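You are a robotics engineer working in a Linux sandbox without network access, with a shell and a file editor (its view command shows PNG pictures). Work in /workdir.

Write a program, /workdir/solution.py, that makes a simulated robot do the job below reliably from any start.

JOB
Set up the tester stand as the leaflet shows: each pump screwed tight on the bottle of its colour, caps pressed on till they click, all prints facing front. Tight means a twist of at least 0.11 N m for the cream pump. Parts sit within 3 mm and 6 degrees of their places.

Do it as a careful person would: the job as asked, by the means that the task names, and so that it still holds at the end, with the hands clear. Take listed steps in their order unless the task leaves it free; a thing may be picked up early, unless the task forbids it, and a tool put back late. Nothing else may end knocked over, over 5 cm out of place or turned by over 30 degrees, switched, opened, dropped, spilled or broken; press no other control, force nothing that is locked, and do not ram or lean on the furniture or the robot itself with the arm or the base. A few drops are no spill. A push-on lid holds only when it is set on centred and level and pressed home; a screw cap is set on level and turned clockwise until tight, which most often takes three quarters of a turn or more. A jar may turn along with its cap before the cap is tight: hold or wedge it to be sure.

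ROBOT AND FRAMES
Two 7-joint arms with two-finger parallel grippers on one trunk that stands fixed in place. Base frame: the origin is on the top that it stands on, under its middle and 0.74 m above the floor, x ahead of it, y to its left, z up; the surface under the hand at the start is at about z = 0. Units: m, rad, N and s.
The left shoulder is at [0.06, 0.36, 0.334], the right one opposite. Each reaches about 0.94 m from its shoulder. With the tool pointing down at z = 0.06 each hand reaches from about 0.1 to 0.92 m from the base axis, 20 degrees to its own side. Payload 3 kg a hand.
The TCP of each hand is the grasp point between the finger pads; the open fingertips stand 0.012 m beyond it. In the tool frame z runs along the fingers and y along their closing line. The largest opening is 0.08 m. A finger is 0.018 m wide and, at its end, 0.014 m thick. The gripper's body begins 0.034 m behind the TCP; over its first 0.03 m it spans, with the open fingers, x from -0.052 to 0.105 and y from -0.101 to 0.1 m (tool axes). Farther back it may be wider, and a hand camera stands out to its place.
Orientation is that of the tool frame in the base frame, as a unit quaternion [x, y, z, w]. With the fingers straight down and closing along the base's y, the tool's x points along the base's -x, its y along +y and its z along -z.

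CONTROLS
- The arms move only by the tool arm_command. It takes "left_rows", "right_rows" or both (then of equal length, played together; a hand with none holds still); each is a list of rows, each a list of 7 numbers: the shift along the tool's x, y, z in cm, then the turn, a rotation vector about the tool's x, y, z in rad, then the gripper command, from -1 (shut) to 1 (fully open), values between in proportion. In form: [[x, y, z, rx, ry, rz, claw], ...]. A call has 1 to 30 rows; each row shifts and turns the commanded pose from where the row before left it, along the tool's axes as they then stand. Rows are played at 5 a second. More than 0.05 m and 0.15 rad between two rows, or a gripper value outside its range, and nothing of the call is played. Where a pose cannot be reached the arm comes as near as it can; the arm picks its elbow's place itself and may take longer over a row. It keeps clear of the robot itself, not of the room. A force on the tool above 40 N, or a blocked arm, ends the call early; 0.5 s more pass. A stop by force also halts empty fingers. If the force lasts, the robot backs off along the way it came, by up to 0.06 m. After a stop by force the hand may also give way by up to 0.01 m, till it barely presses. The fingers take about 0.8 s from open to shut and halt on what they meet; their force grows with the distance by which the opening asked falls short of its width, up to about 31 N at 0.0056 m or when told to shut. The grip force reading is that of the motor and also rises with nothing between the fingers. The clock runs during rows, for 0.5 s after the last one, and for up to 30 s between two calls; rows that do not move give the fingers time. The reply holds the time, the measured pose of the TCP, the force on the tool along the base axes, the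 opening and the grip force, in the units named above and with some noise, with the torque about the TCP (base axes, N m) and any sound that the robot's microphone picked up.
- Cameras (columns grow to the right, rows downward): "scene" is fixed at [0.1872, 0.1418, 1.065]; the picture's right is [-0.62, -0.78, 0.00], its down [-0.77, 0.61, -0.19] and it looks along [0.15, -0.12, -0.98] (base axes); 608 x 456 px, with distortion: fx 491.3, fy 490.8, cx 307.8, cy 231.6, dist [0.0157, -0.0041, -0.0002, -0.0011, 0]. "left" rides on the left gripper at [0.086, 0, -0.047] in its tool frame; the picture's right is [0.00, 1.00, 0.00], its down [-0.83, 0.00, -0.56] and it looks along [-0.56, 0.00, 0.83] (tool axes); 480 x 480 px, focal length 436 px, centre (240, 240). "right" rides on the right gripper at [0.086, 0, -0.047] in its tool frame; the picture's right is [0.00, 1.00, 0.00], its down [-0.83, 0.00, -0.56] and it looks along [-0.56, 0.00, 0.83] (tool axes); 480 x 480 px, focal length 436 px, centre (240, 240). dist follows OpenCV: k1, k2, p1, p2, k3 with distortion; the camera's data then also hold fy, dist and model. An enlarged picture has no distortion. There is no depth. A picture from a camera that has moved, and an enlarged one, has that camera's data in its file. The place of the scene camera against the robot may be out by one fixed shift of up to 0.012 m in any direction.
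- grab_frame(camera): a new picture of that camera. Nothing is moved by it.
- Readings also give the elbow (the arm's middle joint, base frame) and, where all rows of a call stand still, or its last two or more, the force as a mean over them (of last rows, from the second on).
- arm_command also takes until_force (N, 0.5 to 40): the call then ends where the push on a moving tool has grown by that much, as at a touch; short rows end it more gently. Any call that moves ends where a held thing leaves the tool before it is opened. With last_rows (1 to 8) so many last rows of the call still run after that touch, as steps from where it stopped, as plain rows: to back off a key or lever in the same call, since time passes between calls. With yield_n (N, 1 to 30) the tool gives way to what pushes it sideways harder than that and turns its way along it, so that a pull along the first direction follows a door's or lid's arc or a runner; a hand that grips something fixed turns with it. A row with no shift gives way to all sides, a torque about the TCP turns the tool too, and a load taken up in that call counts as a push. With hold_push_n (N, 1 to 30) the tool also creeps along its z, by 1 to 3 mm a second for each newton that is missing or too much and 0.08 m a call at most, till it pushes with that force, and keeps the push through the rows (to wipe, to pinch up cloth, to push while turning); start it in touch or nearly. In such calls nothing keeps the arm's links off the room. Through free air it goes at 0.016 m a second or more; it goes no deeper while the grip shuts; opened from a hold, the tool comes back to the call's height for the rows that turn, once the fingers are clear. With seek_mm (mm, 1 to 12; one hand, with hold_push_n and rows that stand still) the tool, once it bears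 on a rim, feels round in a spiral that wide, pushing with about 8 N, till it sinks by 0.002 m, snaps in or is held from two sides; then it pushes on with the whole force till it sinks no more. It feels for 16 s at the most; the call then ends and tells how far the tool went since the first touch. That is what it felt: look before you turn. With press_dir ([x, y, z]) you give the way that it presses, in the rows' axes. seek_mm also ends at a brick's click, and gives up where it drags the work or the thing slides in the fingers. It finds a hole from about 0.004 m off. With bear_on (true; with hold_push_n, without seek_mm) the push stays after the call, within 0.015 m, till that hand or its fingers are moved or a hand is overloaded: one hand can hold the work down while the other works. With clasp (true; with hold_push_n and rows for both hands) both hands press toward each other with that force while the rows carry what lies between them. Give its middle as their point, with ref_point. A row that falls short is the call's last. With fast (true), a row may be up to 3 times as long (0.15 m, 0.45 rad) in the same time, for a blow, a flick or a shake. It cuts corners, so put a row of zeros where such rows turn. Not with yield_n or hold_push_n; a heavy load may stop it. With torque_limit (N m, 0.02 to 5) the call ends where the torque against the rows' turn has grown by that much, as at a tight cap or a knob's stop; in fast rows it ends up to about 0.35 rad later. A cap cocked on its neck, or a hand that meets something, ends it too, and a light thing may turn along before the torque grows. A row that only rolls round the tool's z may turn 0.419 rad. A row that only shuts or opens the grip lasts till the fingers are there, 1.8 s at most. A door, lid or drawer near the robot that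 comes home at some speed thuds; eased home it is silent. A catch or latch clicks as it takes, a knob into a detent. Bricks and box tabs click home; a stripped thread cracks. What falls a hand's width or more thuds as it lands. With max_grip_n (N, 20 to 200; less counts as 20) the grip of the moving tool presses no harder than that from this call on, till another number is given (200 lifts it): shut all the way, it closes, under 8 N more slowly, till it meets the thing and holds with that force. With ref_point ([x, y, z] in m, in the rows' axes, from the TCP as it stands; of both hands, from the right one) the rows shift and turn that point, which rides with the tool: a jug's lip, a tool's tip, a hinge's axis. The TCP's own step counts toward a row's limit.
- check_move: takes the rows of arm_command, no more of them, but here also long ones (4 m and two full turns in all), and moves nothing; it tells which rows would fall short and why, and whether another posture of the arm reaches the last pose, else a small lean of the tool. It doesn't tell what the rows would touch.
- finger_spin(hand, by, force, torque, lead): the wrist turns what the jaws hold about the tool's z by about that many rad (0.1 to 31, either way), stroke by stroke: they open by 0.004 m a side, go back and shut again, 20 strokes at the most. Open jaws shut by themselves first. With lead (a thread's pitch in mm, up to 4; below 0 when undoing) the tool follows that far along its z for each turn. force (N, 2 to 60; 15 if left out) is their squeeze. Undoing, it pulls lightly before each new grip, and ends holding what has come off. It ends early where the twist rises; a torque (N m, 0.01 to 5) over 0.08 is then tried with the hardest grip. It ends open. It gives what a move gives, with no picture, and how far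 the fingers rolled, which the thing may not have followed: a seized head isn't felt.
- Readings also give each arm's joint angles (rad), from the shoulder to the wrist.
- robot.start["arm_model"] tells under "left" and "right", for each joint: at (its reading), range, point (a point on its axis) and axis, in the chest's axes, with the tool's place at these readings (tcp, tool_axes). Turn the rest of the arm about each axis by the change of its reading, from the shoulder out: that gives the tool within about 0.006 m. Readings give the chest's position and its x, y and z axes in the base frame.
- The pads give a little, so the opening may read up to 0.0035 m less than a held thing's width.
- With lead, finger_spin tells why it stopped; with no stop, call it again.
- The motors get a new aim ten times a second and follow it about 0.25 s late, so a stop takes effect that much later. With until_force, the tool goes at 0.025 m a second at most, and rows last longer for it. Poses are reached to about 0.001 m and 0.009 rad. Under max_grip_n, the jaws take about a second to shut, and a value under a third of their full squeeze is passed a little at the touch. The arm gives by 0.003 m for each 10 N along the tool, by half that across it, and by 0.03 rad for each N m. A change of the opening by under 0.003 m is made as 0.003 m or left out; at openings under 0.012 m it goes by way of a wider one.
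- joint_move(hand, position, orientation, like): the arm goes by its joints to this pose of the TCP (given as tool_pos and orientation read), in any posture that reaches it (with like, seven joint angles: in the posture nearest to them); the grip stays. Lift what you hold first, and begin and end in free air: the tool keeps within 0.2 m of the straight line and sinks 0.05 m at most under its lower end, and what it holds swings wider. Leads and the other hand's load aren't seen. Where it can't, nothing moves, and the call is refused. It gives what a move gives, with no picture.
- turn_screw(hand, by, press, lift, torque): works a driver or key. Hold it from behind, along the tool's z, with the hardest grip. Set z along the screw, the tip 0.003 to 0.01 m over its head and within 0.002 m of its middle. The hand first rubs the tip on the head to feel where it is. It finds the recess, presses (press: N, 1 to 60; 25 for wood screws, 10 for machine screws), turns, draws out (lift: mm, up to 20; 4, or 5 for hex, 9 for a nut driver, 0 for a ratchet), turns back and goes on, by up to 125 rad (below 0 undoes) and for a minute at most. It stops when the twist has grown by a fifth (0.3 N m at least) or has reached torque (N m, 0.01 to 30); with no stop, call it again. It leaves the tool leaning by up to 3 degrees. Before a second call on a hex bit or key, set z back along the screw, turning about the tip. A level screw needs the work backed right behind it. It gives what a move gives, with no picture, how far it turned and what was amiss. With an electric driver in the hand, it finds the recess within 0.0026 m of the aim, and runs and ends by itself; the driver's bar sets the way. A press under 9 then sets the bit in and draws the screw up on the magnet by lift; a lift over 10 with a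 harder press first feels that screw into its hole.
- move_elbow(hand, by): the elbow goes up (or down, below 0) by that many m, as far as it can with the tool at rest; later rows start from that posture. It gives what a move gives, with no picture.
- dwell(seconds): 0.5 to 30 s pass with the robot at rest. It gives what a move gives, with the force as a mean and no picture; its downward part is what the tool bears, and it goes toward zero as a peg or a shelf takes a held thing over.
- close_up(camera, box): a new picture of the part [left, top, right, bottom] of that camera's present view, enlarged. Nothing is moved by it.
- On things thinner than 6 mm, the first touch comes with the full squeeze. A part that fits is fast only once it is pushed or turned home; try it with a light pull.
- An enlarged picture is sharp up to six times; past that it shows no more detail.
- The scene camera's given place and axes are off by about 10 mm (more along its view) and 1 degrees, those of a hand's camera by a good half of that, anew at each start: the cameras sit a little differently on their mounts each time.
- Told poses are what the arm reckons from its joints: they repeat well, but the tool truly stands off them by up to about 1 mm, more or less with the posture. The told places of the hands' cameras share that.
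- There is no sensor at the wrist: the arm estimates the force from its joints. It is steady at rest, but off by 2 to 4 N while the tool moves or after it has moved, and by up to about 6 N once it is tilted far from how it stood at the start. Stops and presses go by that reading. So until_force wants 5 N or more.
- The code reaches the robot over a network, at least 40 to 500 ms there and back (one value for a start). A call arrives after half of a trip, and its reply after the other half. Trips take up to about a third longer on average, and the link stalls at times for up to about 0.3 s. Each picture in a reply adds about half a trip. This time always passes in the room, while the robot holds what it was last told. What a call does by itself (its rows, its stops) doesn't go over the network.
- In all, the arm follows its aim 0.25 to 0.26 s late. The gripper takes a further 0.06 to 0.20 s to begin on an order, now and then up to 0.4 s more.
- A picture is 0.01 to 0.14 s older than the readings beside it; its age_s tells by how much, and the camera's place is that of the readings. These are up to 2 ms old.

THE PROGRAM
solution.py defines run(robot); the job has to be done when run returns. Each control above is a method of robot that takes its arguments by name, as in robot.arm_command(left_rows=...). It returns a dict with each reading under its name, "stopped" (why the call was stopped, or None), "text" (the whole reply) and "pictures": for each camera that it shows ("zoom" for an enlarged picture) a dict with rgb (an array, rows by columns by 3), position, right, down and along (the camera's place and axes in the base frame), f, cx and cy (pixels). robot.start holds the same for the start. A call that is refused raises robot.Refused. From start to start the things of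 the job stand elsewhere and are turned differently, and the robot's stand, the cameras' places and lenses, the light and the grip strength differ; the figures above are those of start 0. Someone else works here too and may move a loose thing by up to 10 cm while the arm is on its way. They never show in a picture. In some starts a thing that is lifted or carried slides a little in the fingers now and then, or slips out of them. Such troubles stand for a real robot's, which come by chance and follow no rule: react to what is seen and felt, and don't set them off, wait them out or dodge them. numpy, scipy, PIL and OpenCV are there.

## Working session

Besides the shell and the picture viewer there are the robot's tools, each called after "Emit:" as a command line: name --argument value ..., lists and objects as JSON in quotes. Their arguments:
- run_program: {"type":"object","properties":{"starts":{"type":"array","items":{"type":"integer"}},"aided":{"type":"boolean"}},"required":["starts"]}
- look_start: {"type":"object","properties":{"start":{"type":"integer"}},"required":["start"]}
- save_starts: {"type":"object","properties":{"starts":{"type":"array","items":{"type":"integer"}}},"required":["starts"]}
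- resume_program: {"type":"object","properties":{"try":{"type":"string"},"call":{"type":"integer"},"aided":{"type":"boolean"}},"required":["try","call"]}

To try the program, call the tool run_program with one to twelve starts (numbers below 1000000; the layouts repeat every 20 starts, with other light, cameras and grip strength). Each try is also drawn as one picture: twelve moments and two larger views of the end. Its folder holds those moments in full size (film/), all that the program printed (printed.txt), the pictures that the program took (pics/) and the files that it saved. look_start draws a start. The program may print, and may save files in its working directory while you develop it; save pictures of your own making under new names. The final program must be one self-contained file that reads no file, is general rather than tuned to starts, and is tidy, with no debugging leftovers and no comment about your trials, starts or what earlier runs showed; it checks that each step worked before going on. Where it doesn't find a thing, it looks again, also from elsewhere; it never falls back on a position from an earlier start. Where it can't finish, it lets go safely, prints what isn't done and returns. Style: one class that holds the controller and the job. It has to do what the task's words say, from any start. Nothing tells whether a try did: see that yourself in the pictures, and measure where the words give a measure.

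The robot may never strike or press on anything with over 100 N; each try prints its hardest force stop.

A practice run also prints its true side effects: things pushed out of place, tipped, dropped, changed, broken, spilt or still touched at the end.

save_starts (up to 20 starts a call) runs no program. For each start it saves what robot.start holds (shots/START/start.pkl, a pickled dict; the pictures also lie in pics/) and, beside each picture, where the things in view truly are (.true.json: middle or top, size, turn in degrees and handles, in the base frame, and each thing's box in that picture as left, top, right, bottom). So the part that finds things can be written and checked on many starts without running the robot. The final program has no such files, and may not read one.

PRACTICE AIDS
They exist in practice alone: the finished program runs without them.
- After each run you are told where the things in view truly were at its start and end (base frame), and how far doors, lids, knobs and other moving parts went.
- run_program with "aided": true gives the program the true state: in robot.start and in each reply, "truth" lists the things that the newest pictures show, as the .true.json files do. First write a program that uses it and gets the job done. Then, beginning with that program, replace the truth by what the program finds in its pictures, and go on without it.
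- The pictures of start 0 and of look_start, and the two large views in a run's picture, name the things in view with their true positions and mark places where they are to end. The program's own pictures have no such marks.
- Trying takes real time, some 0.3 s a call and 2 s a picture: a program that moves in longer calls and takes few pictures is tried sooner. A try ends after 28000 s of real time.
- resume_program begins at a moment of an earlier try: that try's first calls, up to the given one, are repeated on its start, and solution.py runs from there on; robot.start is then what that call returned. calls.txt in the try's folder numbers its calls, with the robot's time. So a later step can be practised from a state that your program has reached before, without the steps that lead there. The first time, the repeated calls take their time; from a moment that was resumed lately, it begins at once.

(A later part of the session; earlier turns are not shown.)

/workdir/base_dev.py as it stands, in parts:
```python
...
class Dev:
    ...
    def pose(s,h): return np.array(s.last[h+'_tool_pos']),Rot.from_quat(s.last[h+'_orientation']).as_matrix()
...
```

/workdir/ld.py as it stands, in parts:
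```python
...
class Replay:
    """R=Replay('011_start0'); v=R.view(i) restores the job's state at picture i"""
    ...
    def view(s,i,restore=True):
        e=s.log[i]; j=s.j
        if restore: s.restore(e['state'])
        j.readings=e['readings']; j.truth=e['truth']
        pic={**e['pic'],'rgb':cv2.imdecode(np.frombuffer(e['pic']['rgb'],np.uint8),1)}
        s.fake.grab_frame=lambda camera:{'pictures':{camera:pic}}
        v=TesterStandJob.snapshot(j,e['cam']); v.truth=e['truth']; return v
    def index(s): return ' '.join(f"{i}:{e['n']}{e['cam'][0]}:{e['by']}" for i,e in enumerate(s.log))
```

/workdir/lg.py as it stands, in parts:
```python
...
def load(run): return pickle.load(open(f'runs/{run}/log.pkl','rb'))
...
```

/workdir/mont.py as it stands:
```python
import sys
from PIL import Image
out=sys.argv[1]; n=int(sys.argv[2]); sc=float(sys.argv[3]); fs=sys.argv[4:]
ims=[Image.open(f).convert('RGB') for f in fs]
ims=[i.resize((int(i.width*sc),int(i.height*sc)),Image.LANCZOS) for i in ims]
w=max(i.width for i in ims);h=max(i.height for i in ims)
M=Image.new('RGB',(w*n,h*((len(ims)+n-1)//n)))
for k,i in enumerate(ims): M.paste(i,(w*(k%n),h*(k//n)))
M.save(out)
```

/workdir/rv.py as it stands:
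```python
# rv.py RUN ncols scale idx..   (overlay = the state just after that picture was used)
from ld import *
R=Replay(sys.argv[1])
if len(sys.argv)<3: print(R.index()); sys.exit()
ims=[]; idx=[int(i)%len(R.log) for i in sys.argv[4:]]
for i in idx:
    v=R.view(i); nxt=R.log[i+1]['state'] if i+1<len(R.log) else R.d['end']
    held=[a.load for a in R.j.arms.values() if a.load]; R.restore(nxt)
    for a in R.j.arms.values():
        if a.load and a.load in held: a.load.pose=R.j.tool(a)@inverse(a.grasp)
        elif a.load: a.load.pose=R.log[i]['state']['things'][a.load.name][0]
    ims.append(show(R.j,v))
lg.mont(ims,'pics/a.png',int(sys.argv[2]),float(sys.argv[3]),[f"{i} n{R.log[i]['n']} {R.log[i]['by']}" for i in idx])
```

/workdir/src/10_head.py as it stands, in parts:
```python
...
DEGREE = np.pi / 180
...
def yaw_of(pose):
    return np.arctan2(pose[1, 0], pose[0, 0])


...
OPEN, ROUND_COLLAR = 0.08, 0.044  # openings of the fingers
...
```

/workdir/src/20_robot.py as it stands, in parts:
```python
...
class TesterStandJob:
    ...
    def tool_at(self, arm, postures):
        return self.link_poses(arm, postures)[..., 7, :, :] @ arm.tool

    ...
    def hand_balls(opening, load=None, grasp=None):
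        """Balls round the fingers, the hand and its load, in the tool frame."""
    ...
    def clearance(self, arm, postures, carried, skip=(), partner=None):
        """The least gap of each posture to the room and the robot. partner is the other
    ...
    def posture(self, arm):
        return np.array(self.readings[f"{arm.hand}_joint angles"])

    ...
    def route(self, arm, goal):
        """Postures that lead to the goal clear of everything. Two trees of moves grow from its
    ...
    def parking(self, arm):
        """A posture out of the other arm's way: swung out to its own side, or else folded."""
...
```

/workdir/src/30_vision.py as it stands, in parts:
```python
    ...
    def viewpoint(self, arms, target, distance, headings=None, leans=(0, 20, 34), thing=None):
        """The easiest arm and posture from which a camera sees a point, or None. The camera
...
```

Emit:
run_program --starts '[2081,2082,2084,2086,2089,2090,2095,2097]' --aided true

```text
start 2081: the program ran to its end; ended at 1465 s after 764 calls; force stops 0; side effects: none; picture: runs/033_start2081/film.png
truly, at the start (base frame, m): hand cream bottle middle [0.248, 0.05, 0.048], turned -46.0 degrees; hand cream bottle middle [0.22, 0.168, 0.048], turned -124.0 degrees; hand cream bottle middle [0.32, 0.057, 0.048], turned -74.0 degrees; poster card middle [0.478, 0.057, 0.098], turned -122.0 degrees; price block middle [0.3, -0.382, 0.013], turned 6.0 degrees; cream pump middle [0.552, -0.479, 0.064], turned -71.0 degrees; dust cap middle [0.366, -0.499, 0.015], turned -60.0 degrees; cream pump middle [0.516, -0.375, 0.064], turned -71.0 degrees; dust cap middle [0.339, -0.556, 0.015], turned -98.0 degrees; cream pump middle [0.534, -0.427, 0.064], turned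 -71.0 degrees; dust cap middle [0.267, -0.619, 0.015], turned 138.0 degrees; leaflet middle [0.684, -0.2, 0.273], turned -90.0 degrees; pump rack middle [0.534, -0.427, 0.037], turned -71.0 degrees; card rest middle [0.478, 0.057, 0.016], turned -122.0 degrees
truly, at the end (base frame, m): hand cream bottle middle [0.36, -0.115, 0.06], turned -91.0 degrees; hand cream bottle middle [0.611, -0.273, 0.016], turned -36.0 degrees; hand cream bottle middle [0.36, -0.285, 0.06], turned -91.0 degrees; poster card middle [0.42, -0.199, 0.102], turned -90.0 degrees; price block middle [0.358, 0.061, 0.01], turned 7.0 degrees; cream pump middle [0.561, -0.187, 0.021], turned 177.0 degrees; dust cap middle [0.25, -0.842, 0.015], turned -47.0 degrees; cream pump middle [0.515, -0.375, 0.064], turned -71.0 degrees; dust cap middle [0.36, -0.285, 0.126], turned -62.0 degrees; cream pump middle [0.36, -0.285, 0.084], turned -51.0 degrees; dust cap middle [0.267, -0.619, 0.015], turned 138.0 degrees
P arm_command stopped in row 4 (right hand): the held thing left the tool; the commanded pose is now the measured one
Setback: the green bottle slipped out of the fingers.
[106 205s] heard thud
[107 207s] DROP green bottle way from [-0.14 -0.    0.28]
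Setback: dropped.
[128 248s]    set_down green bottle [0.3467 0.2841 0.022 ] [-1.  0.  0.]
[156 293s]    set_down green bottle [0.3803 0.2507 0.    ] [ 0. -0.  1.]
[213 382s] DROP pink bottle way from [-0.06  0.01  0.19]
Setback: dropped.
Setback: no arm can move the pink bottle.
Setback: no arm can move the pink bottle.
Setback: no arm can move the pink bottle.
Setback: no arm can move the pink bottle.
[261 473s] GAVE UP the pink bottle in its socket
Setback: the fingers met something on their way to the green pump.
[329 600s] STOP joint_move stopped (right hand): the held thing left the tool; the commanded pose is now the measured one
Setback: the green pump slipped out of the fingers.
Setback: no arm can move the green pump.
Setback: no arm can move the green pump.
Setback: no arm can move the green pump.
[341 630s] GAVE UP the green pump on its bottle
[425 836s] STOP arm_command stopped in row 7 (right hand): the held thing left the tool; the commanded pose is now the measured one
Setback: the cap 3 slipped out of the fingers.
[524 995s] DROP block way from [0.12 0.02 0.18]
Setback: dropped.
Setback: the block is no longer where it was seen.
[606 1157s]    set_down block [ 0.3913 -0.4901  0.06  ] [ 1. -0. -0.]
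[633 1214s] STOP arm_command stopped in row 7 (right hand): the held thing left the tool; the commanded pose is now the measured one
Setback: the block slipped out of the fingers.
[652 1255s]    set_down block [ 0.3822 -0.5493  0.    ] [0. 0. 1.]
[676 1299s] STOP arm_command stopped in row 4 (right hand): the held thing left the tool; the commanded pose is now the measured one
Setback: the block slipped out of the fingers.
[698 1360s] DROP block way from [-0.16 -0.04  0.13]
Setback: dropped.
[698 1360s] GAVE UP the price block in its slot
Setback: the card does not sit in its place.
Setback: the card does not sit in its place.
[764 1465s] LEFT ['the pink bottle in its socket', 'the green pump on its bottle', 'the green pump screwed tight', 'the pink pump on its bottle', 'the pink pump screwed tight', 'a cap on the green pump', "the green pump's cap pressed home", 'a cap on the pink pump', "the pink pump's cap pressed home", 'the price block in its slot']
[764 1465s] real 1865s cpu 346s pictures 208

start 2082: the program ran to its end; ended at 1356 s after 690 calls; force stops 0; side effects: none; picture: runs/033_start2082/film.png
truly, at the start (base frame, m): hand cream bottle middle [0.246, 0.535, 0.048], turned -61.0 degrees; hand cream bottle middle [0.394, 0.555, 0.048], turned -104.0 degrees; hand cream bottle middle [0.381, 0.423, 0.048], turned -73.0 degrees; poster card middle [0.49, 0.539, 0.098], turned -97.0 degrees; price block middle [0.229, 0.102, 0.013], turned 117.0 degrees; cream pump middle [0.386, -0.195, 0.064], turned -116.0 degrees; dust cap middle [0.415, 0.024, 0.015], turned -126.0 degrees; cream pump middle [0.435, -0.096, 0.064], turned -116.0 degrees; dust cap middle [0.158, -0.039, 0.015], turned -60.0 degrees; cream pump middle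 [0.411, -0.146, 0.064], turned -116.0 degrees; dust cap middle [0.231, -0.04, 0.015], turned 3.0 degrees; leaflet middle [0.684, 0.2, 0.273], turned -90.0 degrees; card rest middle [0.49, 0.539, 0.016], turned -97.0 degrees; pump rack middle [0.411, -0.146, 0.037], turned -116.0 degrees
truly, at the end (base frame, m): hand cream bottle middle [0.36, 0.285, 0.06], turned -90.0 degrees; hand cream bottle middle [0.36, 0.2, 0.06], turned -90.0 degrees; hand cream bottle middle [0.36, 0.115, 0.06], turned -90.0 degrees; poster card middle [0.42, 0.2, 0.102], turned -90.0 degrees; price block middle [0.397, 0.201, 0.022], turned 89.0 degrees; cream pump middle [0.36, 0.285, 0.084], turned 102.0 degrees; dust cap middle [0.36, 0.285, 0.126], turned -105.0 degrees; cream pump middle [0.36, 0.2, 0.084], turned 105.0 degrees; dust cap middle [0.36, 0.2, 0.126], turned -58.0 degrees; cream pump middle [0.36, 0.115, 0.084], turned 90.0 degrees; dust cap middle [0.36, 0.115, 0.126], turned -119.0 degrees
[60 117s] heard thud
[61 119s] DROP green bottle way from [-0.09  0.    0.18]
Setback: dropped.
[422 808s] heard thud, thud
[423 811s] DROP cap 3 way from [ 0.14 -0.06  0.18]
Setback: dropped.
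Setback: the cap 3 does not sit in its place.
[494 936s] heard thud
[495 938s] DROP block way from [ 0.03 -0.09  0.16]
Setback: dropped.
[514 970s]    set_down block [ 0.2693 -0.0515  0.06  ] [-1. -0.  0.]
[539 1044s]    set_down block [0.2794 0.5986 0.    ] [0. 0. 1.]
[574 1131s] heard thud
[575 1133s] DROP block way from [-0.09  0.03  0.18]
Setback: dropped.
Setback: no arm can move the block.
Setback: no arm can move the block.
Setback: no arm can move the block.
[639 1251s] GAVE UP the price block in its slot
Setback: the card does not sit in its place.
[689 1356s] LEFT ['the price block in its slot']
[689 1356s] real 1655s cpu 264s pictures 158

start 2084: the program ran to its end; ended at 1792 s after 862 calls; force stops 0; side effects: none; picture: runs/033_start2084/film.png
truly, at the start (base frame, m): hand cream bottle middle [0.112, -0.035, 0.048], turned 89.0 degrees; hand cream bottle middle [0.03, 0.09, 0.048], turned -36.0 degrees; hand cream bottle middle [0.205, -0.093, 0.048], turned -28.0 degrees; poster card middle [0.271, 0.135, 0.098], turned -71.0 degrees; price block middle [0.378, -0.418, 0.013], turned 171.0 degrees; cream pump middle [0.705, -0.307, 0.064], turned -43.0 degrees; dust cap middle [0.617, -0.362, 0.015], turned -10.0 degrees; cream pump middle [0.624, -0.232, 0.064], turned -43.0 degrees; dust cap middle [0.521, -0.492, 0.015], turned 174.0 degrees; cream pump middle [0.664, -0.269, 0.064], turned -43.0 degrees; dust cap middle [0.677, -0.402, 0.015], turned -82.0 degrees; leaflet middle [0.625, 0.059, 0.273], turned -45.0 degrees; pump rack middle [0.664, -0.269, 0.037], turned -43.0 degrees; card rest middle [0.271, 0.135, 0.016], turned -71.0 degrees
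truly, at the end (base frame, m): hand cream bottle middle [0.336, -0.11, 0.06], turned -44.0 degrees; hand cream bottle middle [0.396, -0.17, 0.06], turned -45.0 degrees; hand cream bottle middle [0.456, -0.23, 0.06], turned -44.0 degrees; poster card middle [0.439, -0.127, 0.102], turned -45.0 degrees; price block middle [0.358, -0.208, 0.025], turned -45.0 degrees; cream pump middle [0.336, -0.11, 0.084], turned -167.0 degrees; dust cap middle [0.336, -0.11, 0.126], turned 31.0 degrees; cream pump middle [0.396, -0.17, 0.084], turned -172.0 degrees; dust cap middle [0.396, -0.17, 0.126], turned -145.0 degrees; cream pump middle [0.456, -0.23, 0.084], turned 172.0 degrees; dust cap middle [0.456, -0.23, 0.126], turned -163.0 degrees
[94 213s] heard thud
[95 216s] DROP pink bottle way from [-0.34 -0.02  0.17]
Setback: dropped.
[115 262s]    set_down pink bottle [ 0.4438 -0.6133  0.016 ] [ 0.  1. -0.]
[140 317s]    set_down pink bottle [ 0.4103 -0.5799 -0.    ] [-0.  0.  1.]
[428 971s] DROP cap 1 lift from [0.29 0.02 0.11]
Setback: dropped.
[526 1133s] heard thud
[527 1136s] DROP cap 3 way from [0.24 0.04 0.19]
Setback: dropped.
[542 1161s]    set_down cap 3 [ 0.6369 -0.4384  0.0135] [ 1. -0. -0.]
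[619 1313s] DROP block way from [ 0.13 -0.07  0.16]
Setback: dropped.
[655 1366s]    set_down block [ 0.4103 -0.4255  0.06  ] [-1.  0.  0.]
[687 1441s]    set_down block [ 0.481  -0.4384 -0.    ] [0. 0. 1.]
[718 1514s] DROP block way from [ 0.17 -0.08  0.13]
Setback: dropped.
[752 1567s]    set_down block [ 0.5071 -0.3939  0.06  ] [-1. -0.  0.]
[784 1633s]    set_down block [ 0.481  -0.4384 -0.    ] [-0. -0.  1.]
[856 1792s] LEFT []
[856 1792s] real 2084s cpu 241s pictures 187

start 2086: the program ran to its end; ended at 250 s after 89 calls; force stops 0; side effects: none; picture: runs/033_start2086/film.png
truly, at the start (base frame, m): hand cream bottle middle [0.382, 0.346, 0.048], turned -66.0 degrees; hand cream bottle middle [0.307, 0.5, 0.048], turned -35.0 degrees; hand cream bottle middle [0.317, 0.292, 0.048], turned -13.0 degrees; poster card middle [0.535, 0.245, 0.098], turned -101.0 degrees; price block middle [0.174, 0.083, 0.013], turned 99.0 degrees; cream pump middle [0.414, -0.284, 0.064], turned -123.0 degrees; dust cap middle [0.303, -0.194, 0.015], turned -68.0 degrees; cream pump middle [0.473, -0.191, 0.064], turned -123.0 degrees; dust cap middle [0.28, -0.13, 0.015], turned -108.0 degrees; cream pump middle [0.444, -0.237, 0.064], turned -123.0 degrees; dust cap middle [0.222, -0.216, 0.015], turned 130.0 degrees; leaflet middle [0.684, 0.05, 0.273], turned -90.0 degrees; card rest middle [0.535, 0.245, 0.016], turned -101.0 degrees; pump rack middle [0.444, -0.237, 0.037], turned -123.0 degrees
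truly, at the end (base frame, m): hand cream bottle middle [0.382, 0.346, 0.048], turned -66.0 degrees; hand cream bottle middle [0.307, 0.5, 0.048], turned -35.0 degrees; hand cream bottle middle [0.317, 0.292, 0.048], turned -13.0 degrees; poster card middle [0.535, 0.245, 0.098], turned -101.0 degrees; price block middle [0.174, 0.083, 0.013], turned 99.0 degrees; cream pump middle [0.414, -0.284, 0.064], turned -123.0 degrees; dust cap middle [0.303, -0.194, 0.015], turned -68.0 degrees; cream pump middle [0.473, -0.191, 0.064], turned -123.0 degrees; dust cap middle [0.28, -0.13, 0.015], turned -108.0 degrees; cream pump middle [0.444, -0.237, 0.064], turned -123.0 degrees; dust cap middle [0.222, -0.216, 0.015], turned 130.0 degrees; leaflet middle [0.684, 0.05, 0.273], turned -90.0 degrees; card rest middle [0.535, 0.245, 0.016], turned -101.0 degrees; pump rack middle [0.444, -0.237, 0.037], turned -123.0 degrees
Setback: the left camera cannot be brought over the stand.
Setback: the left camera cannot be brought over the stand.
Setback: the left camera cannot be brought over the stand.
Setback: the left camera cannot be brought over the stand.
Setback: the left camera cannot be brought over the stand.
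[89 250s] GAVE UP a survey of the table
[89 250s] LEFT ['a survey of the table', 'a clear way to the price block', 'the green bottle in its socket', 'the pink bottle in its socket', 'the orange bottle in its socket', 'the green pump on its bottle', 'the green pump screwed tight', 'the pink pump on its bottle', 'the pink pump screwed tight', 'the orange pump on its bottle', 'the orange pump screwed tight', 'a cap on the green pump', "the green pump's cap pressed home", 'a cap on the pink pump', "the pink pump's cap pressed home", 'a cap on the orange pump', "the orange pump's cap pressed home", 'the price block in its slot', 'the card in its slot']
[89 250s] real 653s cpu 306s pictures 35

start 2089: the program ran to its end; ended at 3061 s after 1392 calls; force stops 0; side effects: none; picture: runs/033_start2089/film.png
truly, at the start (base frame, m): hand cream bottle middle [0.07, 0.128, 0.048], turned 119.0 degrees; hand cream bottle middle [-0.038, 0.16, 0.048], turned -78.0 degrees; hand cream bottle middle [0.08, -0.09, 0.048], turned 145.0 degrees; poster card middle [0.213, 0.187, 0.098], turned -28.0 degrees; price block middle [0.451, -0.023, 0.013], turned 136.0 degrees; cream pump middle [0.603, -0.277, 0.064], turned -11.0 degrees; dust cap middle [0.387, -0.286, 0.015], turned -65.0 degrees; cream pump middle [0.495, -0.256, 0.064], turned -11.0 degrees; dust cap middle [0.416, -0.366, 0.015], turned -40.0 degrees; cream pump middle [0.549, -0.267, 0.064], turned -11.0 degrees; dust cap middle [0.49, -0.46, 0.015], turned -42.0 degrees; leaflet middle [0.554, 0.13, 0.273], turned -45.0 degrees; pump rack middle [0.549, -0.267, 0.037], turned -11.0 degrees; card rest middle [0.213, 0.187, 0.016], turned -28.0 degrees
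truly, at the end (base frame, m): hand cream bottle middle [0.265, -0.039, 0.06], turned -44.0 degrees; hand cream bottle middle [0.325, -0.099, 0.06], turned -43.0 degrees; hand cream bottle middle [0.386, -0.159, 0.06], turned -44.0 degrees; poster card middle [0.367, -0.056, 0.102], turned -45.0 degrees; price block middle [0.287, -0.137, 0.025], turned -45.0 degrees; cream pump middle [0.265, -0.039, 0.084], turned -131.0 degrees; dust cap middle [0.419, -0.257, 0.014], turned 45.0 degrees; cream pump middle [0.325, -0.099, 0.084], turned -147.0 degrees; dust cap middle [0.307, -0.058, 0.025], turned 140.0 degrees; cream pump middle [0.386, -0.159, 0.084], turned -162.0 degrees
[58 118s]    set_down block [ 0.3389 -0.5081  0.    ] [-0. -0.  1.]
[134 296s] heard thud
[135 299s] DROP pink bottle way from [-0.12  0.01  0.23]
Setback: dropped.
[156 338s]    set_down pink bottle [-0.2603  0.1419  0.022 ] [ 1. -0.  0.]
[239 536s] DROP orange bottle way from [ 0.08 -0.01  0.18]
Setback: dropped.
Setback: the pink pump stopped 6 mm short of its seat.
Setback: the cap 1 is no longer where it was seen.
[502 1143s] DROP cap 1 way from [-0.02 -0.    0.2 ]
Setback: dropped.
Setback: no arm can move the cap 1.
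Setback: no arm can move the cap 1.
Setback: no arm can move the cap 1.
[522 1198s] GAVE UP a cap on the green pump
[540 1237s] heard thud
[541 1239s] DROP cap 2 way from [ 0.09 -0.04  0.19]
Setback: dropped.
Setback: the cap 2 was not found.
Setback: the cap 2 was not found.
Setback: no arm can move the cap 2.
Setback: the cap 2 was not found.
[747 1718s] GAVE UP a cap on the pink pump
[760 1752s] heard thud
[761 1754s] DROP cap 3 lift from [ 0.37 -0.14  0.14]
Setback: dropped.
Setback: the cap 3 was not found.
Setback: the cap 3 was not found.
Setback: the cap 3 was not found.
Setback: the cap 3 was not found.
[1043 2386s] GAVE UP a cap on the orange pump
[1060 2434s] heard thud
[1061 2436s] DROP block way from [ 0.11 -0.06  0.14]
Setback: dropped.
[1153 2627s]    set_down block [ 0.3482 -0.499   0.06  ] [-1.  0. -0.]
[1243 2830s]    set_down block [ 0.4095 -0.579   0.    ] [0. 0. 1.]
[1271 2875s] STOP arm_command stopped in row 7 (right hand): the held thing left the tool; the commanded pose is now the measured one
[1271 2875s] heard thud
Setback: the block slipped out of the fingers.
[1289 2916s] heard thud
[1290 2918s] DROP block way from [ 0.08 -0.04  0.16]
Setback: dropped.
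[1371 3061s] LEFT ['a cap on the green pump', "the green pump's cap pressed home", 'a cap on the pink pump', "the pink pump's cap pressed home", 'a cap on the orange pump', "the orange pump's cap pressed home"]
[1371 3061s] real 3508s cpu 769s pictures 371

start 2090: the program ran to its end; ended at 1971 s after 835 calls; force stops 0; side effects: none; picture: runs/033_start2090/film.png
truly, at the start (base frame, m): hand cream bottle middle [0.281, 0.424, 0.048], turned -59.0 degrees; hand cream bottle middle [0.206, 0.507, 0.048], turned 95.0 degrees; hand cream bottle middle [0.314, 0.357, 0.048], turned -84.0 degrees; poster card middle [0.436, 0.374, 0.098], turned -123.0 degrees; price block middle [0.475, 0.159, 0.013], turned -89.0 degrees; cream pump middle [0.553, -0.186, 0.064], turned -55.0 degrees; dust cap middle [0.275, -0.089, 0.015], turned -97.0 degrees; cream pump middle [0.49, -0.096, 0.064], turned -55.0 degrees; dust cap middle [0.22, -0.209, 0.015], turned -47.0 degrees; cream pump middle [0.522, -0.141, 0.064], turned -55.0 degrees; dust cap middle [0.3, -0.235, 0.015], turned -118.0 degrees; leaflet middle [0.681, 0.102, 0.273], turned -90.0 degrees; pump rack middle [0.522, -0.141, 0.037], turned -55.0 degrees; card rest middle [0.436, 0.374, 0.016], turned -123.0 degrees
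truly, at the end (base frame, m): hand cream bottle middle [0.361, 0.184, 0.06], turned -90.0 degrees; hand cream bottle middle [0.36, 0.1, 0.06], turned -90.0 degrees; hand cream bottle middle [0.534, 0.322, 0.022], turned -86.0 degrees; poster card middle [0.42, 0.099, 0.102], turned -90.0 degrees; price block middle [0.306, 0.1, 0.025], turned -90.0 degrees; cream pump middle [0.361, 0.184, 0.084], turned -73.0 degrees; dust cap middle [0.361, 0.184, 0.126], turned -65.0 degrees; cream pump middle [0.36, 0.1, 0.084], turned 169.0 degrees; dust cap middle [0.36, 0.1, 0.126], turned -130.0 degrees; cream pump middle [0.521, -0.141, 0.064], turned -55.0 degrees; dust cap middle [0.3, -0.235, 0.015], turned -118.0 degrees
[74 172s]    set_down block [ 0.3814  0.5995 -0.    ] [ 0. -0.  1.]
[107 251s] heard thud
[108 254s] DROP green bottle way from [-0.42  0.12  0.18]
Setback: dropped.
[124 288s]    set_down green bottle [0.2289 0.6501 0.016 ] [0. 1. 0.]
[183 405s] heard thud
[184 408s] DROP pink bottle lift from [-0.48 -0.16  0.17]
Setback: dropped.
[258 583s] heard thud
[259 586s] DROP orange bottle way from [-0.38  0.15  0.2 ]
Setback: dropped.
Setback: no arm can move the orange bottle.
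Setback: no arm can move the orange bottle.
Setback: no arm can move the orange bottle.
Setback: no arm can move the orange bottle.
[283 648s] GAVE UP the orange bottle in its socket
Setback: the green pump stopped 5 mm short of its seat.
[482 1140s] heard thud
[483 1143s] DROP cap 2 way from [ 0.13 -0.02  0.19]
Setback: dropped.
[518 1237s]    set_down cap 2 [0.1798 0.1503 0.029 ] [-0. -0. -1.]
[550 1336s]    set_down cap 2 [0.2452 0.65   0.0225] [-0.94  0.   -0.34]
[642 1540s] DROP block way from [-0.    0.04  0.2 ]
Setback: dropped.
[657 1582s]    set_down block [0.3402 0.4905 0.01  ] [-0. -1.  0.]
[681 1637s]    set_down block [0.322  0.5406 0.06  ] [ 1. -0. -0.]
[710 1695s]    set_down block [ 0.3314  0.5997 -0.    ] [0. 0. 1.]
[738 1766s] heard thud
[739 1769s] DROP block way from [-0.01 -0.06  0.16]
Setback: dropped.
Setback: the card does not sit in its place.
[834 1971s] LEFT ['the orange bottle in its socket', 'the orange pump on its bottle', 'the orange pump screwed tight', 'a cap on the orange pump', "the orange pump's cap pressed home"]
[834 1971s] real 2419s cpu 527s pictures 177

start 2095: the program ran to its end; ended at 1707 s after 783 calls; force stops 0; side effects: none; picture: runs/033_start2095/film.png
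truly, at the start (base frame, m): hand cream bottle middle [0.288, 0.102, 0.048], turned -28.0 degrees; hand cream bottle middle [0.309, 0.178, 0.048], turned -136.0 degrees; hand cream bottle middle [0.33, 0.042, 0.048], turned 5.0 degrees; poster card middle [0.491, 0.105, 0.098], turned -53.0 degrees; price block middle [0.256, -0.054, 0.013], turned -91.0 degrees; cream pump middle [0.368, -0.543, 0.064], turned -118.0 degrees; dust cap middle [0.277, -0.415, 0.015], turned -77.0 degrees; cream pump middle [0.42, -0.446, 0.064], turned -118.0 degrees; dust cap middle [0.284, -0.47, 0.015], turned -71.0 degrees; cream pump middle [0.394, -0.495, 0.064], turned -118.0 degrees; dust cap middle [0.27, -0.565, 0.015], turned -101.0 degrees; leaflet middle [0.68, -0.197, 0.273], turned -89.0 degrees; pump rack middle [0.394, -0.495, 0.037], turned -118.0 degrees; card rest middle [0.491, 0.105, 0.016], turned -53.0 degrees
truly, at the end (base frame, m): hand cream bottle middle [0.36, -0.115, 0.06], turned -89.0 degrees; hand cream bottle middle [0.36, -0.199, 0.06], turned -90.0 degrees; poster card middle [0.42, -0.2, 0.102], turned -90.0 degrees; price block middle [0.4, 0.024, 0.01], turned 155.0 degrees; cream pump middle [0.36, -0.115, 0.084], turned 146.0 degrees; dust cap middle [0.277, -0.415, 0.015], turned -77.0 degrees; cream pump middle [0.36, -0.199, 0.084], turned 100.0 degrees; dust cap middle [0.36, -0.115, 0.126], turned 114.0 degrees; cream pump middle [0.394, -0.495, 0.064], turned -118.0 degrees; dust cap middle [0.36, -0.199, 0.126], turned -36.0 degrees
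[118 233s] DROP orange bottle way from [-0.09  0.03  0.22]
Setback: dropped.
Setback: no arm can move the orange bottle.
Setback: no arm can move the orange bottle.
Setback: no arm can move the orange bottle.
Setback: no arm can move the orange bottle.
[181 373s] GAVE UP the orange bottle in its socket
[374 868s] DROP cap 2 lift from [ 0.36 -0.09  0.1 ]
Setback: dropped.
[489 1090s] heard thud
[490 1093s] DROP block way from [-0.07 -0.08  0.15]
Setback: dropped.
Setback: the block is no longer where it was seen.
[582 1263s]    set_down block [0.2931 0.1001 0.01  ] [-0.  1.  0.]
[623 1343s]    set_down block [0.293  0.0501 0.06  ] [-1. -0.  0.]
[652 1418s]    set_down block [ 0.4304  0.3499 -0.    ] [-0.  0.  1.]
[681 1484s] STOP joint_move stopped (left hand): the held thing left the tool; the commanded pose is now the measured one
[681 1484s] heard thud
Setback: the block slipped out of the fingers.
[699 1525s] STOP joint_move stopped (left hand): the held thing left the tool; the commanded pose is now the measured one
[699 1525s] heard thud
Setback: the block slipped out of the fingers.
[735 1588s]    set_down block [0.2931 0.1001 0.06  ] [1. 0. 0.]
[739 1608s] STOP joint_move stopped (left hand): the held thing left the tool; the commanded pose is now the measured one
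Setback: the block slipped out of the fingers.
[739 1612s] GAVE UP the price block in its slot
[781 1707s] LEFT ['the orange bottle in its socket', 'the orange pump on its bottle', 'the orange pump screwed tight', 'a cap on the orange pump', "the orange pump's cap pressed home", 'the price block in its slot']
[781 1707s] real 1912s cpu 278s pictures 214

start 2097: the program ran to its end; ended at 2621 s after 1158 calls; force stops 0; side effects: none; picture: runs/033_start2097/film.png
truly, at the start (base frame, m): hand cream bottle middle [0.414, 0.201, 0.048], turned -28.0 degrees; hand cream bottle middle [0.407, 0.34, 0.048], turned -79.0 degrees; hand cream bottle middle [0.347, 0.095, 0.048], turned 21.0 degrees; poster card middle [0.521, 0.092, 0.098], turned -96.0 degrees; price block middle [0.162, 0.134, 0.013], turned -170.0 degrees; cream pump middle [0.387, -0.402, 0.064], turned -123.0 degrees; dust cap middle [0.198, -0.227, 0.015], turned -124.0 degrees; cream pump middle [0.447, -0.309, 0.064], turned -123.0 degrees; dust cap middle [0.28, -0.371, 0.015], turned -115.0 degrees; cream pump middle [0.417, -0.356, 0.064], turned -123.0 degrees; dust cap middle [0.305, -0.511, 0.015], turned -121.0 degrees; leaflet middle [0.687, -0.059, 0.273], turned -90.0 degrees; pump rack middle [0.417, -0.356, 0.037], turned -123.0 degrees; card rest middle [0.521, 0.092, 0.016], turned -96.0 degrees
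truly, at the end (base frame, m): hand cream bottle middle [0.36, -0.014, 0.06], turned -90.0 degrees; hand cream bottle middle [0.36, -0.102, 0.06], turned -90.0 degrees; hand cream bottle middle [0.349, -0.058, 0.054], turned 90.0 degrees; poster card middle [0.42, -0.1, 0.102], turned -90.0 degrees; price block middle [0.332, 0.15, 0.013], turned -180.0 degrees; cream pump middle [0.36, -0.014, 0.084], turned 135.0 degrees; dust cap middle [0.36, -0.105, 0.127], turned 119.0 degrees; cream pump middle [0.36, -0.103, 0.085], turned 151.0 degrees; dust cap middle [0.271, -0.348, 0.014], turned -158.0 degrees; cream pump middle [0.417, -0.356, 0.064], turned -123.0 degrees; dust cap middle [0.305, -0.511, 0.015], turned -121.0 degrees
reen bottle slipped out of the fingers.
[163 344s]    set_down green bottle [0.4477 0.4833 0.016 ] [-0. -1.  0.]
Setback: the left arm finds no clear way.
[257 552s] DROP orange bottle way from [-0.07  0.04  0.17]
Setback: dropped.
Setback: the fingers met something on their way to the orange bottle.
Setback: the fingers met something on their way to the orange bottle.
Setback: the fingers met something on their way to the orange bottle.
Setback: the fingers met something on their way to the orange bottle.
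[430 960s] GAVE UP the orange bottle in its socket
[580 1320s] DROP cap 1 lift from [ 0.27 -0.08  0.05]
Setback: dropped.
Setback: the right arm's moves are refused.
Setback: the left arm falls 76 mm short of its aim.
Setback: the left arm falls 47 mm short of its aim.
Setback: the left arm falls 78 mm short of its aim.
[709 1612s] GAVE UP a cap on the green pump
[723 1658s] heard thud, thud
[724 1661s] DROP cap 2 way from [ 0.04 -0.05  0.18]
Setback: dropped.
[740 1723s]    set_down cap 2 [0.3403 0.1903 0.0225] [-0.94 -0.   -0.34]
Setback: the cap 2 does not sit in its place.
[828 1903s] DROP block way from [-0.03 -0.08  0.14]
Setback: dropped.
[855 1978s]    set_down block [0.3307 0.2    0.    ] [ 0. -0.  1.]
[887 2053s] DROP block way from [-0.08 -0.05  0.15]
Setback: dropped.
[911 2087s]    set_down block [0.3899 0.1907 0.06  ] [-1. -0. -0.]
[913 2091s] STOP joint_move stopped (right hand): the held thing left the tool; the commanded pose is now the measured one
[913 2091s] heard thud
Setback: the block slipped out of the fingers.
[929 2125s]    set_down block [0.3399 0.1908 0.06  ] [ 1.  0. -0.]
[960 2192s] STOP arm_command stopped in row 6 (right hand): the held thing left the tool; the commanded pose is now the measured one
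Setback: the block slipped out of the fingers.
[977 2234s]    set_down block [0.3399 0.2092 0.06  ] [ 1. -0. -0.]
[1005 2288s]    set_down block [0.3306 0.15   0.    ] [-0.  0.  1.]
Setback: the block cannot be set in as it lies in the fingers.
[1048 2382s] GAVE UP the price block in its slot
[1048 2382s]    set_down block [ 0.3314  0.1505 -0.    ] [-0. -0.  1.]
Setback: the card does not sit in its place.
[1150 2621s] LEFT ['the orange bottle in its socket', 'the orange pump on its bottle', 'the orange pump screwed tight', 'a cap on the green pump', "the green pump's cap pressed home", 'a cap on the orange pump', "the orange pump's cap pressed home", 'the price block in its slot']
[1150 2621s] real 2957s cpu 595s pictures 277
```

```bash
cd /workdir; ls -la runs/033*/log.pkl | awk '{print $5,$9}'; cut -c1-140 runs/033_start2086/notes.txt | head -8; cat > t71.py <<'EOF'
from ld import *
R=Replay('033_start2086'); j=R.j
print(R.index()[:600])
for i,e in enumerate(R.log[:14]):
    p=e['state']['things']['stand'][0]; print(i,e['cam'],None if p is None else (p[:2,3].round(3),round(yaw_of(p)/DEGREE)))
EOF
OMP_NUM_THREADS=1 python t71.py; OMP_NUM_THREADS=1 python rv.py 033_start2086 3 0.7 0 1 2
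```

```text
60885134 runs/033_start2081/log.pkl
52093431 runs/033_start2082/log.pkl
55005757 runs/033_start2084/log.pkl
10706939 runs/033_start2086/log.pkl
100326967 runs/033_start2089/log.pkl
49642762 runs/033_start2090/log.pkl
63687848 runs/033_start2095/log.pkl
75522959 runs/033_start2097/log.pkl
[20 35s p7] SETBACK the left camera cannot be brought over the stand
[39 89s p14] SETBACK the left camera cannot be brought over the stand
[56 140s p21] SETBACK the left camera cannot be brought over the stand
[73 198s p28] SETBACK the left camera cannot be brought over the stand
[89 250s p35] SETBACK the left camera cannot be brought over the stand
[89 250s p35] GAVE UP a survey of the table
[89 250s p35] LEFT ['a survey of the table', 'a clear way to the price block', 'the green bottle in its socket', 'the pink bottle in its soc
[89 250s p35] real 653s cpu 306s pictures 35
0:1s:find_stand<prepare 1:6r:look_at<calibrate 2:8r:look_at<calibrate 3:12r:look_at<calibrate 4:14r:look_at<calibrate 5:17r:look_at<calibrate 6:20r:look_at<calibrate 7:21s:find_stand<prepare 8:23r:look_at<calibrate 9:26r:look_at<calibrate 10:30r:look_at<calibrate 11:32r:look_at<calibrate 12:35r:look_at<calibrate 13:39r:look_at<calibrate 14:40s:find_stand<prepare 15:42r:look_at<calibrate 16:45r:look_at<calibrate 17:48r:look_at<calibrate 18:50r:look_at<calibrate 19:53r:look_at<calibrate 20:56r:look_at<calibrate 21:57s:find_stand<prepare 22:59r:look_at<calibrate 23:61r:look_at<calibrate 24:64r:lo
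0 scene None
1 right (array([0.357, 0.072]), -89)
2 right (array([0.357, 0.072]), -89)
3 right (array([0.357, 0.072]), -89)
4 right (array([0.357, 0.072]), -89)
5 right (array([0.357, 0.072]), -89)
6 right (array([0.357, 0.072]), -89)
7 scene (array([0.363, 0.05 ]), -90)
8 right (array([0.357, 0.072]), -89)
9 right (array([0.357, 0.072]), -89)
10 right (array([0.357, 0.072]), -89)
11 right (array([0.357, 0.072]), -89)
12 right (array([0.357, 0.072]), -89)
13 right (array([0.357, 0.072]), -89)
```

View /workdir/pics/a.png

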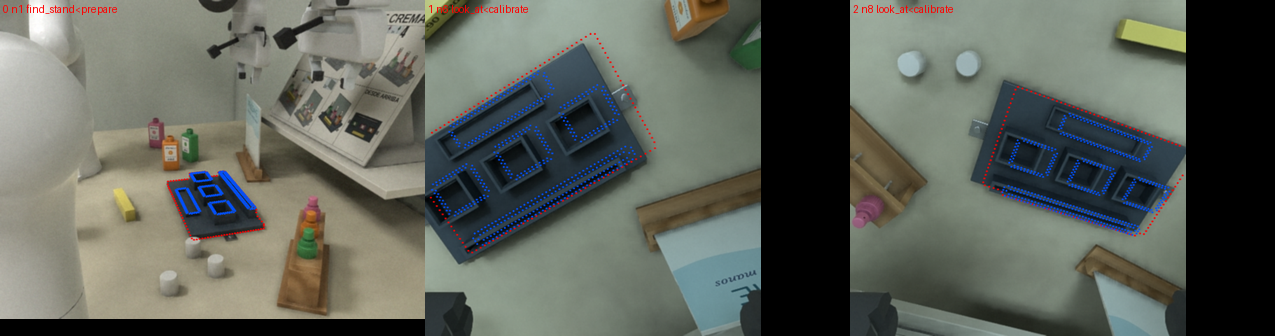

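```bash
cd /workdir && cat > t71.py <<'EOF'
from ld import *
R=Replay('033_start2086'); j=R.j; print(j.robot.start['pictures']['scene']['position'])
v=R.view(7); L,Rt=j.arms.values()
postures = np.array([(swing, shoulder, 0, elbow, 0, np.pi - elbow - shoulder, 0) for swing, shoulder, elbow in ((-1.6, -0.55, 2.4), (0, -1.15, 2.35),(0.3, -1.15, 2.35), (-1.6, -1.15, 2.35))])
for a in (L,Rt): print(j.clearance(a,postures,j.hand_balls(OPEN),partner=postures[0]), j.tool_at(a,postures)[:,:3,3].round(2).tolist(), j.posture(a))
print(j.viewpoint([L],j.stand.pose[:3,3],.38))
t=time.time()
try: print(j.route(Rt,j.parking(Rt)))
except Setback as e: print(e)
print(time.time()-t)
import os
for f in sorted(glob.glob('shots/*/start.pkl'),key=lambda f:int(f.split('/')[1])):
    print(f.split('/')[1],np.round(pickle.load(open(f,'rb'))['pictures']['scene']['position'],2).tolist(),end='; ')
EOF
OMP_NUM_THREADS=1 python t71.py | cut -c1-3500
```

```text
[ 0.1464 -0.7073  0.4119]
[0.06   0.06   0.06   0.0322] [[0.05, 0.75, 0.41], [0.22, 0.36, 0.55], [0.21, 0.31, 0.55], [0.06, 0.52, 0.55]] [-1.618 -0.55   0.014  2.4    0.007  1.292 -0.005]
[-0.0976 -0.0536 -0.0642 -0.0536] [[0.05, -0.74, 0.41], [0.22, -0.36, 0.55], [0.21, -0.31, 0.55], [0.06, -0.52, 0.55]] [ 0.173  0.459  1.072  1.81  -0.808  1.368 -0.941]
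(namespace(hand='left', zero=array([ 0.115 , -0.1072,  0.1032,  2.4269,  0.015 ,  0.8215,  0.2075]), limits=array([[-2.8623,  2.8623],
       [-1.7279,  1.7279],
       [-2.8623,  2.8623],
       [ 0.1047,  3.0369],
       [-2.8623,  2.8623],
       [-0.576 ,  3.1241],
       [-3.6477,  2.0769]]), easy_limits=array([[-2.7423,  2.7423],
       [-1.6079,  1.6079],
       [-2.7423,  2.7423],
       [ 0.2247,  2.9169],
       [-2.7423,  2.7423],
       [-0.456 ,  3.0041],
       [-3.5277,  1.9569]]), points=array([[0.0599, 0.3602, 0.3339],
       [0.0599, 0.3602, 0.3339],
       [0.0263, 0.3641, 0.6481],
       [0.1064, 0.3463, 0.6569],
       [0.4362, 0.2756, 0.4557],
       [0.4362, 0.2756, 0.4557],
       [0.5223, 0.2575, 0.3487]]), axes=array([[ 0.    ,  0.    , -1.    ],
       [ 0.1148,  0.9934,  0.    ],
       [ 0.1063, -0.0123, -0.9943],
       [ 0.2159,  0.9764,  0.011 ],
       [-0.7165,  0.1507,  0.6811],
       [ 0.206 ,  0.9786,  0.0001],
       [ 0.    , -0.0001,  1.    ]]), tool=array([[-1.    ,  0.    , -0.    ,  0.5223],
       [-0.    ,  1.    ,  0.0001,  0.2575],
       [ 0.    ,  0.0001, -1.    ,  0.2487],
       [ 0.    ,  0.    ,  0.    ,  1.    ]]), base=array([0.0599, 0.3602, 0.    ]), links=array([0, 0, 0, 0, 0, 1, 1, 2, 2, 2, 3, 3, 4, 4, 5, 5, 5, 5, 6, 6, 6]), centres=array([[ 0.0599,  0.3602,  0.0835],
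       [ 0.0599,  0.3602,  0.1503],
       [ 0.0599,  0.3602,  0.2271],
       [ 0.0449,  0.3602,  0.01  ],
       [-0.0101,  0.3602,  0.01  ],
       [ 0.053 ,  0.3006,  0.3339],
       [ 0.0668,  0.4198,  0.3339],
       [ 0.0498,  0.3614,  0.4282],
       [ 0.0414,  0.3623,  0.5067],
       [ 0.033 ,  0.3633,  0.5853],
       [ 0.0945,  0.2926,  0.6563],
       [ 0.1183,  0.4   ,  0.6575],
       [ 0.2212,  0.3208,  0.66  ],
       [ 0.2714,  0.3103,  0.6124],
       [ 0.3062,  0.2621,  0.5715],
       [ 0.3394,  0.2244,  0.534 ],
       [ 0.3767,  0.2064,  0.4966],
       [ 0.4197,  0.1973,  0.4557],
       [ 0.4341,  0.2658,  0.4557],
       [ 0.5223,  0.2575,  0.4487],
       [ 0.5223,  0.2575,  0.4937]]), radii=array([0.087, 0.087, 0.087, 0.105, 0.105, 0.085, 0.085, 0.077, 0.077, 0.077, 0.077, 0.077, 0.077, 0.077, 0.06 , 0.06 , 0.06 , 0.06 , 0.073, 0.065, 0.065]), opening=0.08, load=None, grasp=None, firm_grasp=None, held_width=0.0, park=None, above=None, origin=None, visited=[], shunned=[], refused=[]), array([ 0.7157, -0.3284,  0.0693,  2.4949, -0.0447,  1.2106, -0.2477]))
the right arm finds no clear way
4.2960920333862305
0 [0.19, 0.14, 1.06]; 1 [0.05, -0.94, 1.15]; 2 [0.07, 0.54, 1.39]; 3 [-0.15, -0.3, 0.66]; 4 [0.69, -0.71, 0.82]; 5 [-0.06, 0.28, 0.85]; 6 [0.03, 0.79, 0.65]; 7 [0.55, -0.92, 1.19]; 8 [0.61, -0.77, 0.8]; 9 [0.58, -0.79, 1.17]; 10 [0.06, 0.87, 0.66]; 11 [-0.13, 0.79, 0.78]; 12 [0.02, -0.17, 1.05]; 13 [0.31, -1.17, 0.91]; 14 [0.09, -0.1, 1.14]; 15 [-0.15, 0.27, 0.74]; 16 [-0.04, -0.01, 1.01]; 17 [0.13, -0.02, 1.08]; 18 [0.02, 0.25, 0.85]; 19 [-0.05, -0.03, 1.01]; 100 [0.01, 0.08, 1.03]; 101 [-0.17, 0.27, 0.74]; 102 [-0.23, -0.28, 0.78]; 103 [-0.17, -0.28, 0.66]; 104 [0.63, -0.8, 0.77]; 105 [0.06, -0.11, 1.01]; 106 [0.05, 0.75, 0.71]; 107 [-0.26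, 0.24, 0.66]; 108 [0.78, -0.81, 0.63]; 109 [0.51, -0.96, 0.33]; 110 [0.06, 0.93, 0.53]; 111 [0.14, 0.49, 1.05]; 112 [0.2, 0.09, 1.05]; 113 [-0.2, 0.09, 0.8]; 114 [0.18, -0.85, 0.55]; 115 [-0.13, 0.33, 0.7]; 116 [-0.09, -0.01, 0.87]; 117 [-0.0, -0.08, 1.05]; 118 [0.18, -0.12, 1.03]; 119 [0.15, 0.07, 1.05]; 
```

```bash
cd /workdir && python mont.py pics/a.png 2 0.7 runs/033_start2086/film/00*.png runs/033_start2086/film/05*.png
```

```text
(no output)
```

View /workdir/pics/a.png

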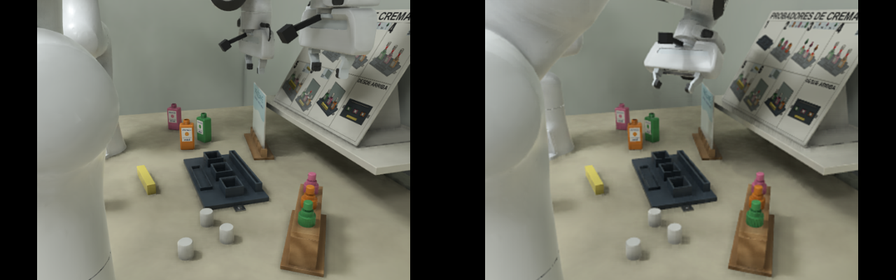

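```bash
cd /workdir && grep -h -B2 -A6 "met something" runs/033_start2081/notes.txt | cut -c1-175; awk '$1>=308 && $1<=329' runs/033_start2081/moves.txt | sed 's/\(<[a-z_]*\)<[a-z_<]*/\1/; s/stopped.*hand)://' | grep -v joint | cut -c1-130; for s in 2089 2090; do grep -h -B5 "short of its seat" runs/033_start$s/notes.txt | cut -c1-260; done
```

```text
[294 530s p90] done the orange bottle in its socket left err [ 1.6  0.6 -0.5] yaw 0.1 tilt 0.0/0 ['pink bottle']
[294 530s p90]    take green pump right up [-0. -0.  1.] grasp [-4.  0. 17.] [ 0.42  0.   -0.91] cost 5.3 top 0.121 votes [0.]
[306 555s p92] SETBACK the fingers met something on their way to the green pump
[312 565s p94]    locate green pump ('up [0. 0. 1.] merit 0.87', 'err [ 1.8 -0.1  0. ] tilt 0.0/0')
[312 565s p94]    locate pink bottle ('up [ 0.  1. -0.] merit 0.78', 'err [ 0.7  1.1 -0. ] yaw 0.4 tilt 90.0/90')
[312 565s p94]    take green pump right up [0. 0. 1.] grasp [-4.  0. 17.] [ 0.42  0.   -0.91] cost 6.5 top 0.121 votes [0.]
[329 600s p96] STOP joint_move stopped (right hand): the held thing left the tool; the commanded pose is now the measured one
[329 602s p96] SETBACK the green pump slipped out of the fingers
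[333 610s p98]    locate green pump ('up [ 0.96 -0.   -0.28] merit 0.80', 'err [0.9 0.5 0.1] tilt 106.2/107')
308 558s p92 r arm_c glide<back_out [0.5443, -0.4783, 0.2113] F [-1.1, 0.7, -3.6] w 0.044  
316 579s p94 r arm_c set_fingers<take [0.5452, -0.4797, 0.2125] F [-0.3, -0.4, -0.7] w 0.036  
318 580s p95 r arm_c glide<take [0.5437, -0.4813, 0.1385] F [-0.4, -0.1, 0.6] w 0.036  
320 582s p96 r arm_c glide<settle [0.5427, -0.4804, 0.1386] F [-0.9, -0.5, -1.2] w 0.036  
321 582s p96 r arm_c glide<settle [0.5435, -0.481, 0.1395] F [-1.1, 1.3, -1.6] w 0.036  
322 584s p96 r arm_c glide<settle [0.5444, -0.4804, 0.1387] F [-1.2, 0.5, -0.5] w 0.036  
323 586s p96 r arm_c glide<grip [0.5483, -0.4805, 0.091] F [-1.5, -1.3, -1.4] w 0.036  
324 587s p96 r arm_c set_fingers<grip [0.5483, -0.4805, 0.091] F [-1.5, -1.4, -1.4] w 0.027  
325 589s p96 r arm_c glide<lift [0.5435, -0.4806, 0.1216] F [-1.2, -0.4, -2.9] w 0.027  
326 591s p96 r arm_c glide<lift [0.5435, -0.4802, 0.2117] F [-1.4, 0.6, -2.2] w 0.027  
[336 742s p72] done the green pump screwed tight right err [ 1.   1.3 -0. ] tilt 0.0/0 
[336 742s p72]    take pink pump right up [-0. -0.  1.] grasp [ 0.  0. 14.] [ 0.  0. -1.] cost 0.3 top 0.121 votes [0.]
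[349 768s p75]    load 74 pink pump  [-0.8  0.2 -0. ] [-0.  0.  0.] err [-0.2  0.   0.8] tilt 0.0/0 base [-0.2  0.5]
[351 770s p76]    load 75 pink pump  [-0.8  0.1 -0. ] [-0.  0.  0.] err [0.3 0.2 0. ] tilt 0.0/0 base [-0.   0.3]
[354 779s p76] SEEK None {'time': 795.9, 'the right tool went since the first touch': [0.0, 0.0022, 0.0002]}
[354 796s p76] SETBACK the pink pump stopped 6 mm short of its seat
[283 648s p71] GAVE UP the orange bottle in its socket
[283 648s p71]    take green pump left up [-0.  0.  1.] grasp [-4.  0. 17.] [ 0.42  0.   -0.91] cost 4.9 top 0.156 votes [0.]
[296 683s p74]    load 73 green pump  [-1.3 -0.2  0.6] [-0.  0.  0.] err [ 1.6 -0.9  0.3] tilt 0.4/0 base [-0.3  0.2]
[298 686s p75]    load 74 green pump  [-1.3  0.4  0.6] [-0.  0.  0.] err [ 1.6 -0.6  0.6] tilt 0.4/1 base [-0.4  0.5]
[301 695s p75] SEEK None {'time': 712.2, 'the left tool went since the first touch': [-0.0018, -0.0019, -0.0004]}
[301 712s p75] SETBACK the green pump stopped 5 mm short of its seat
```

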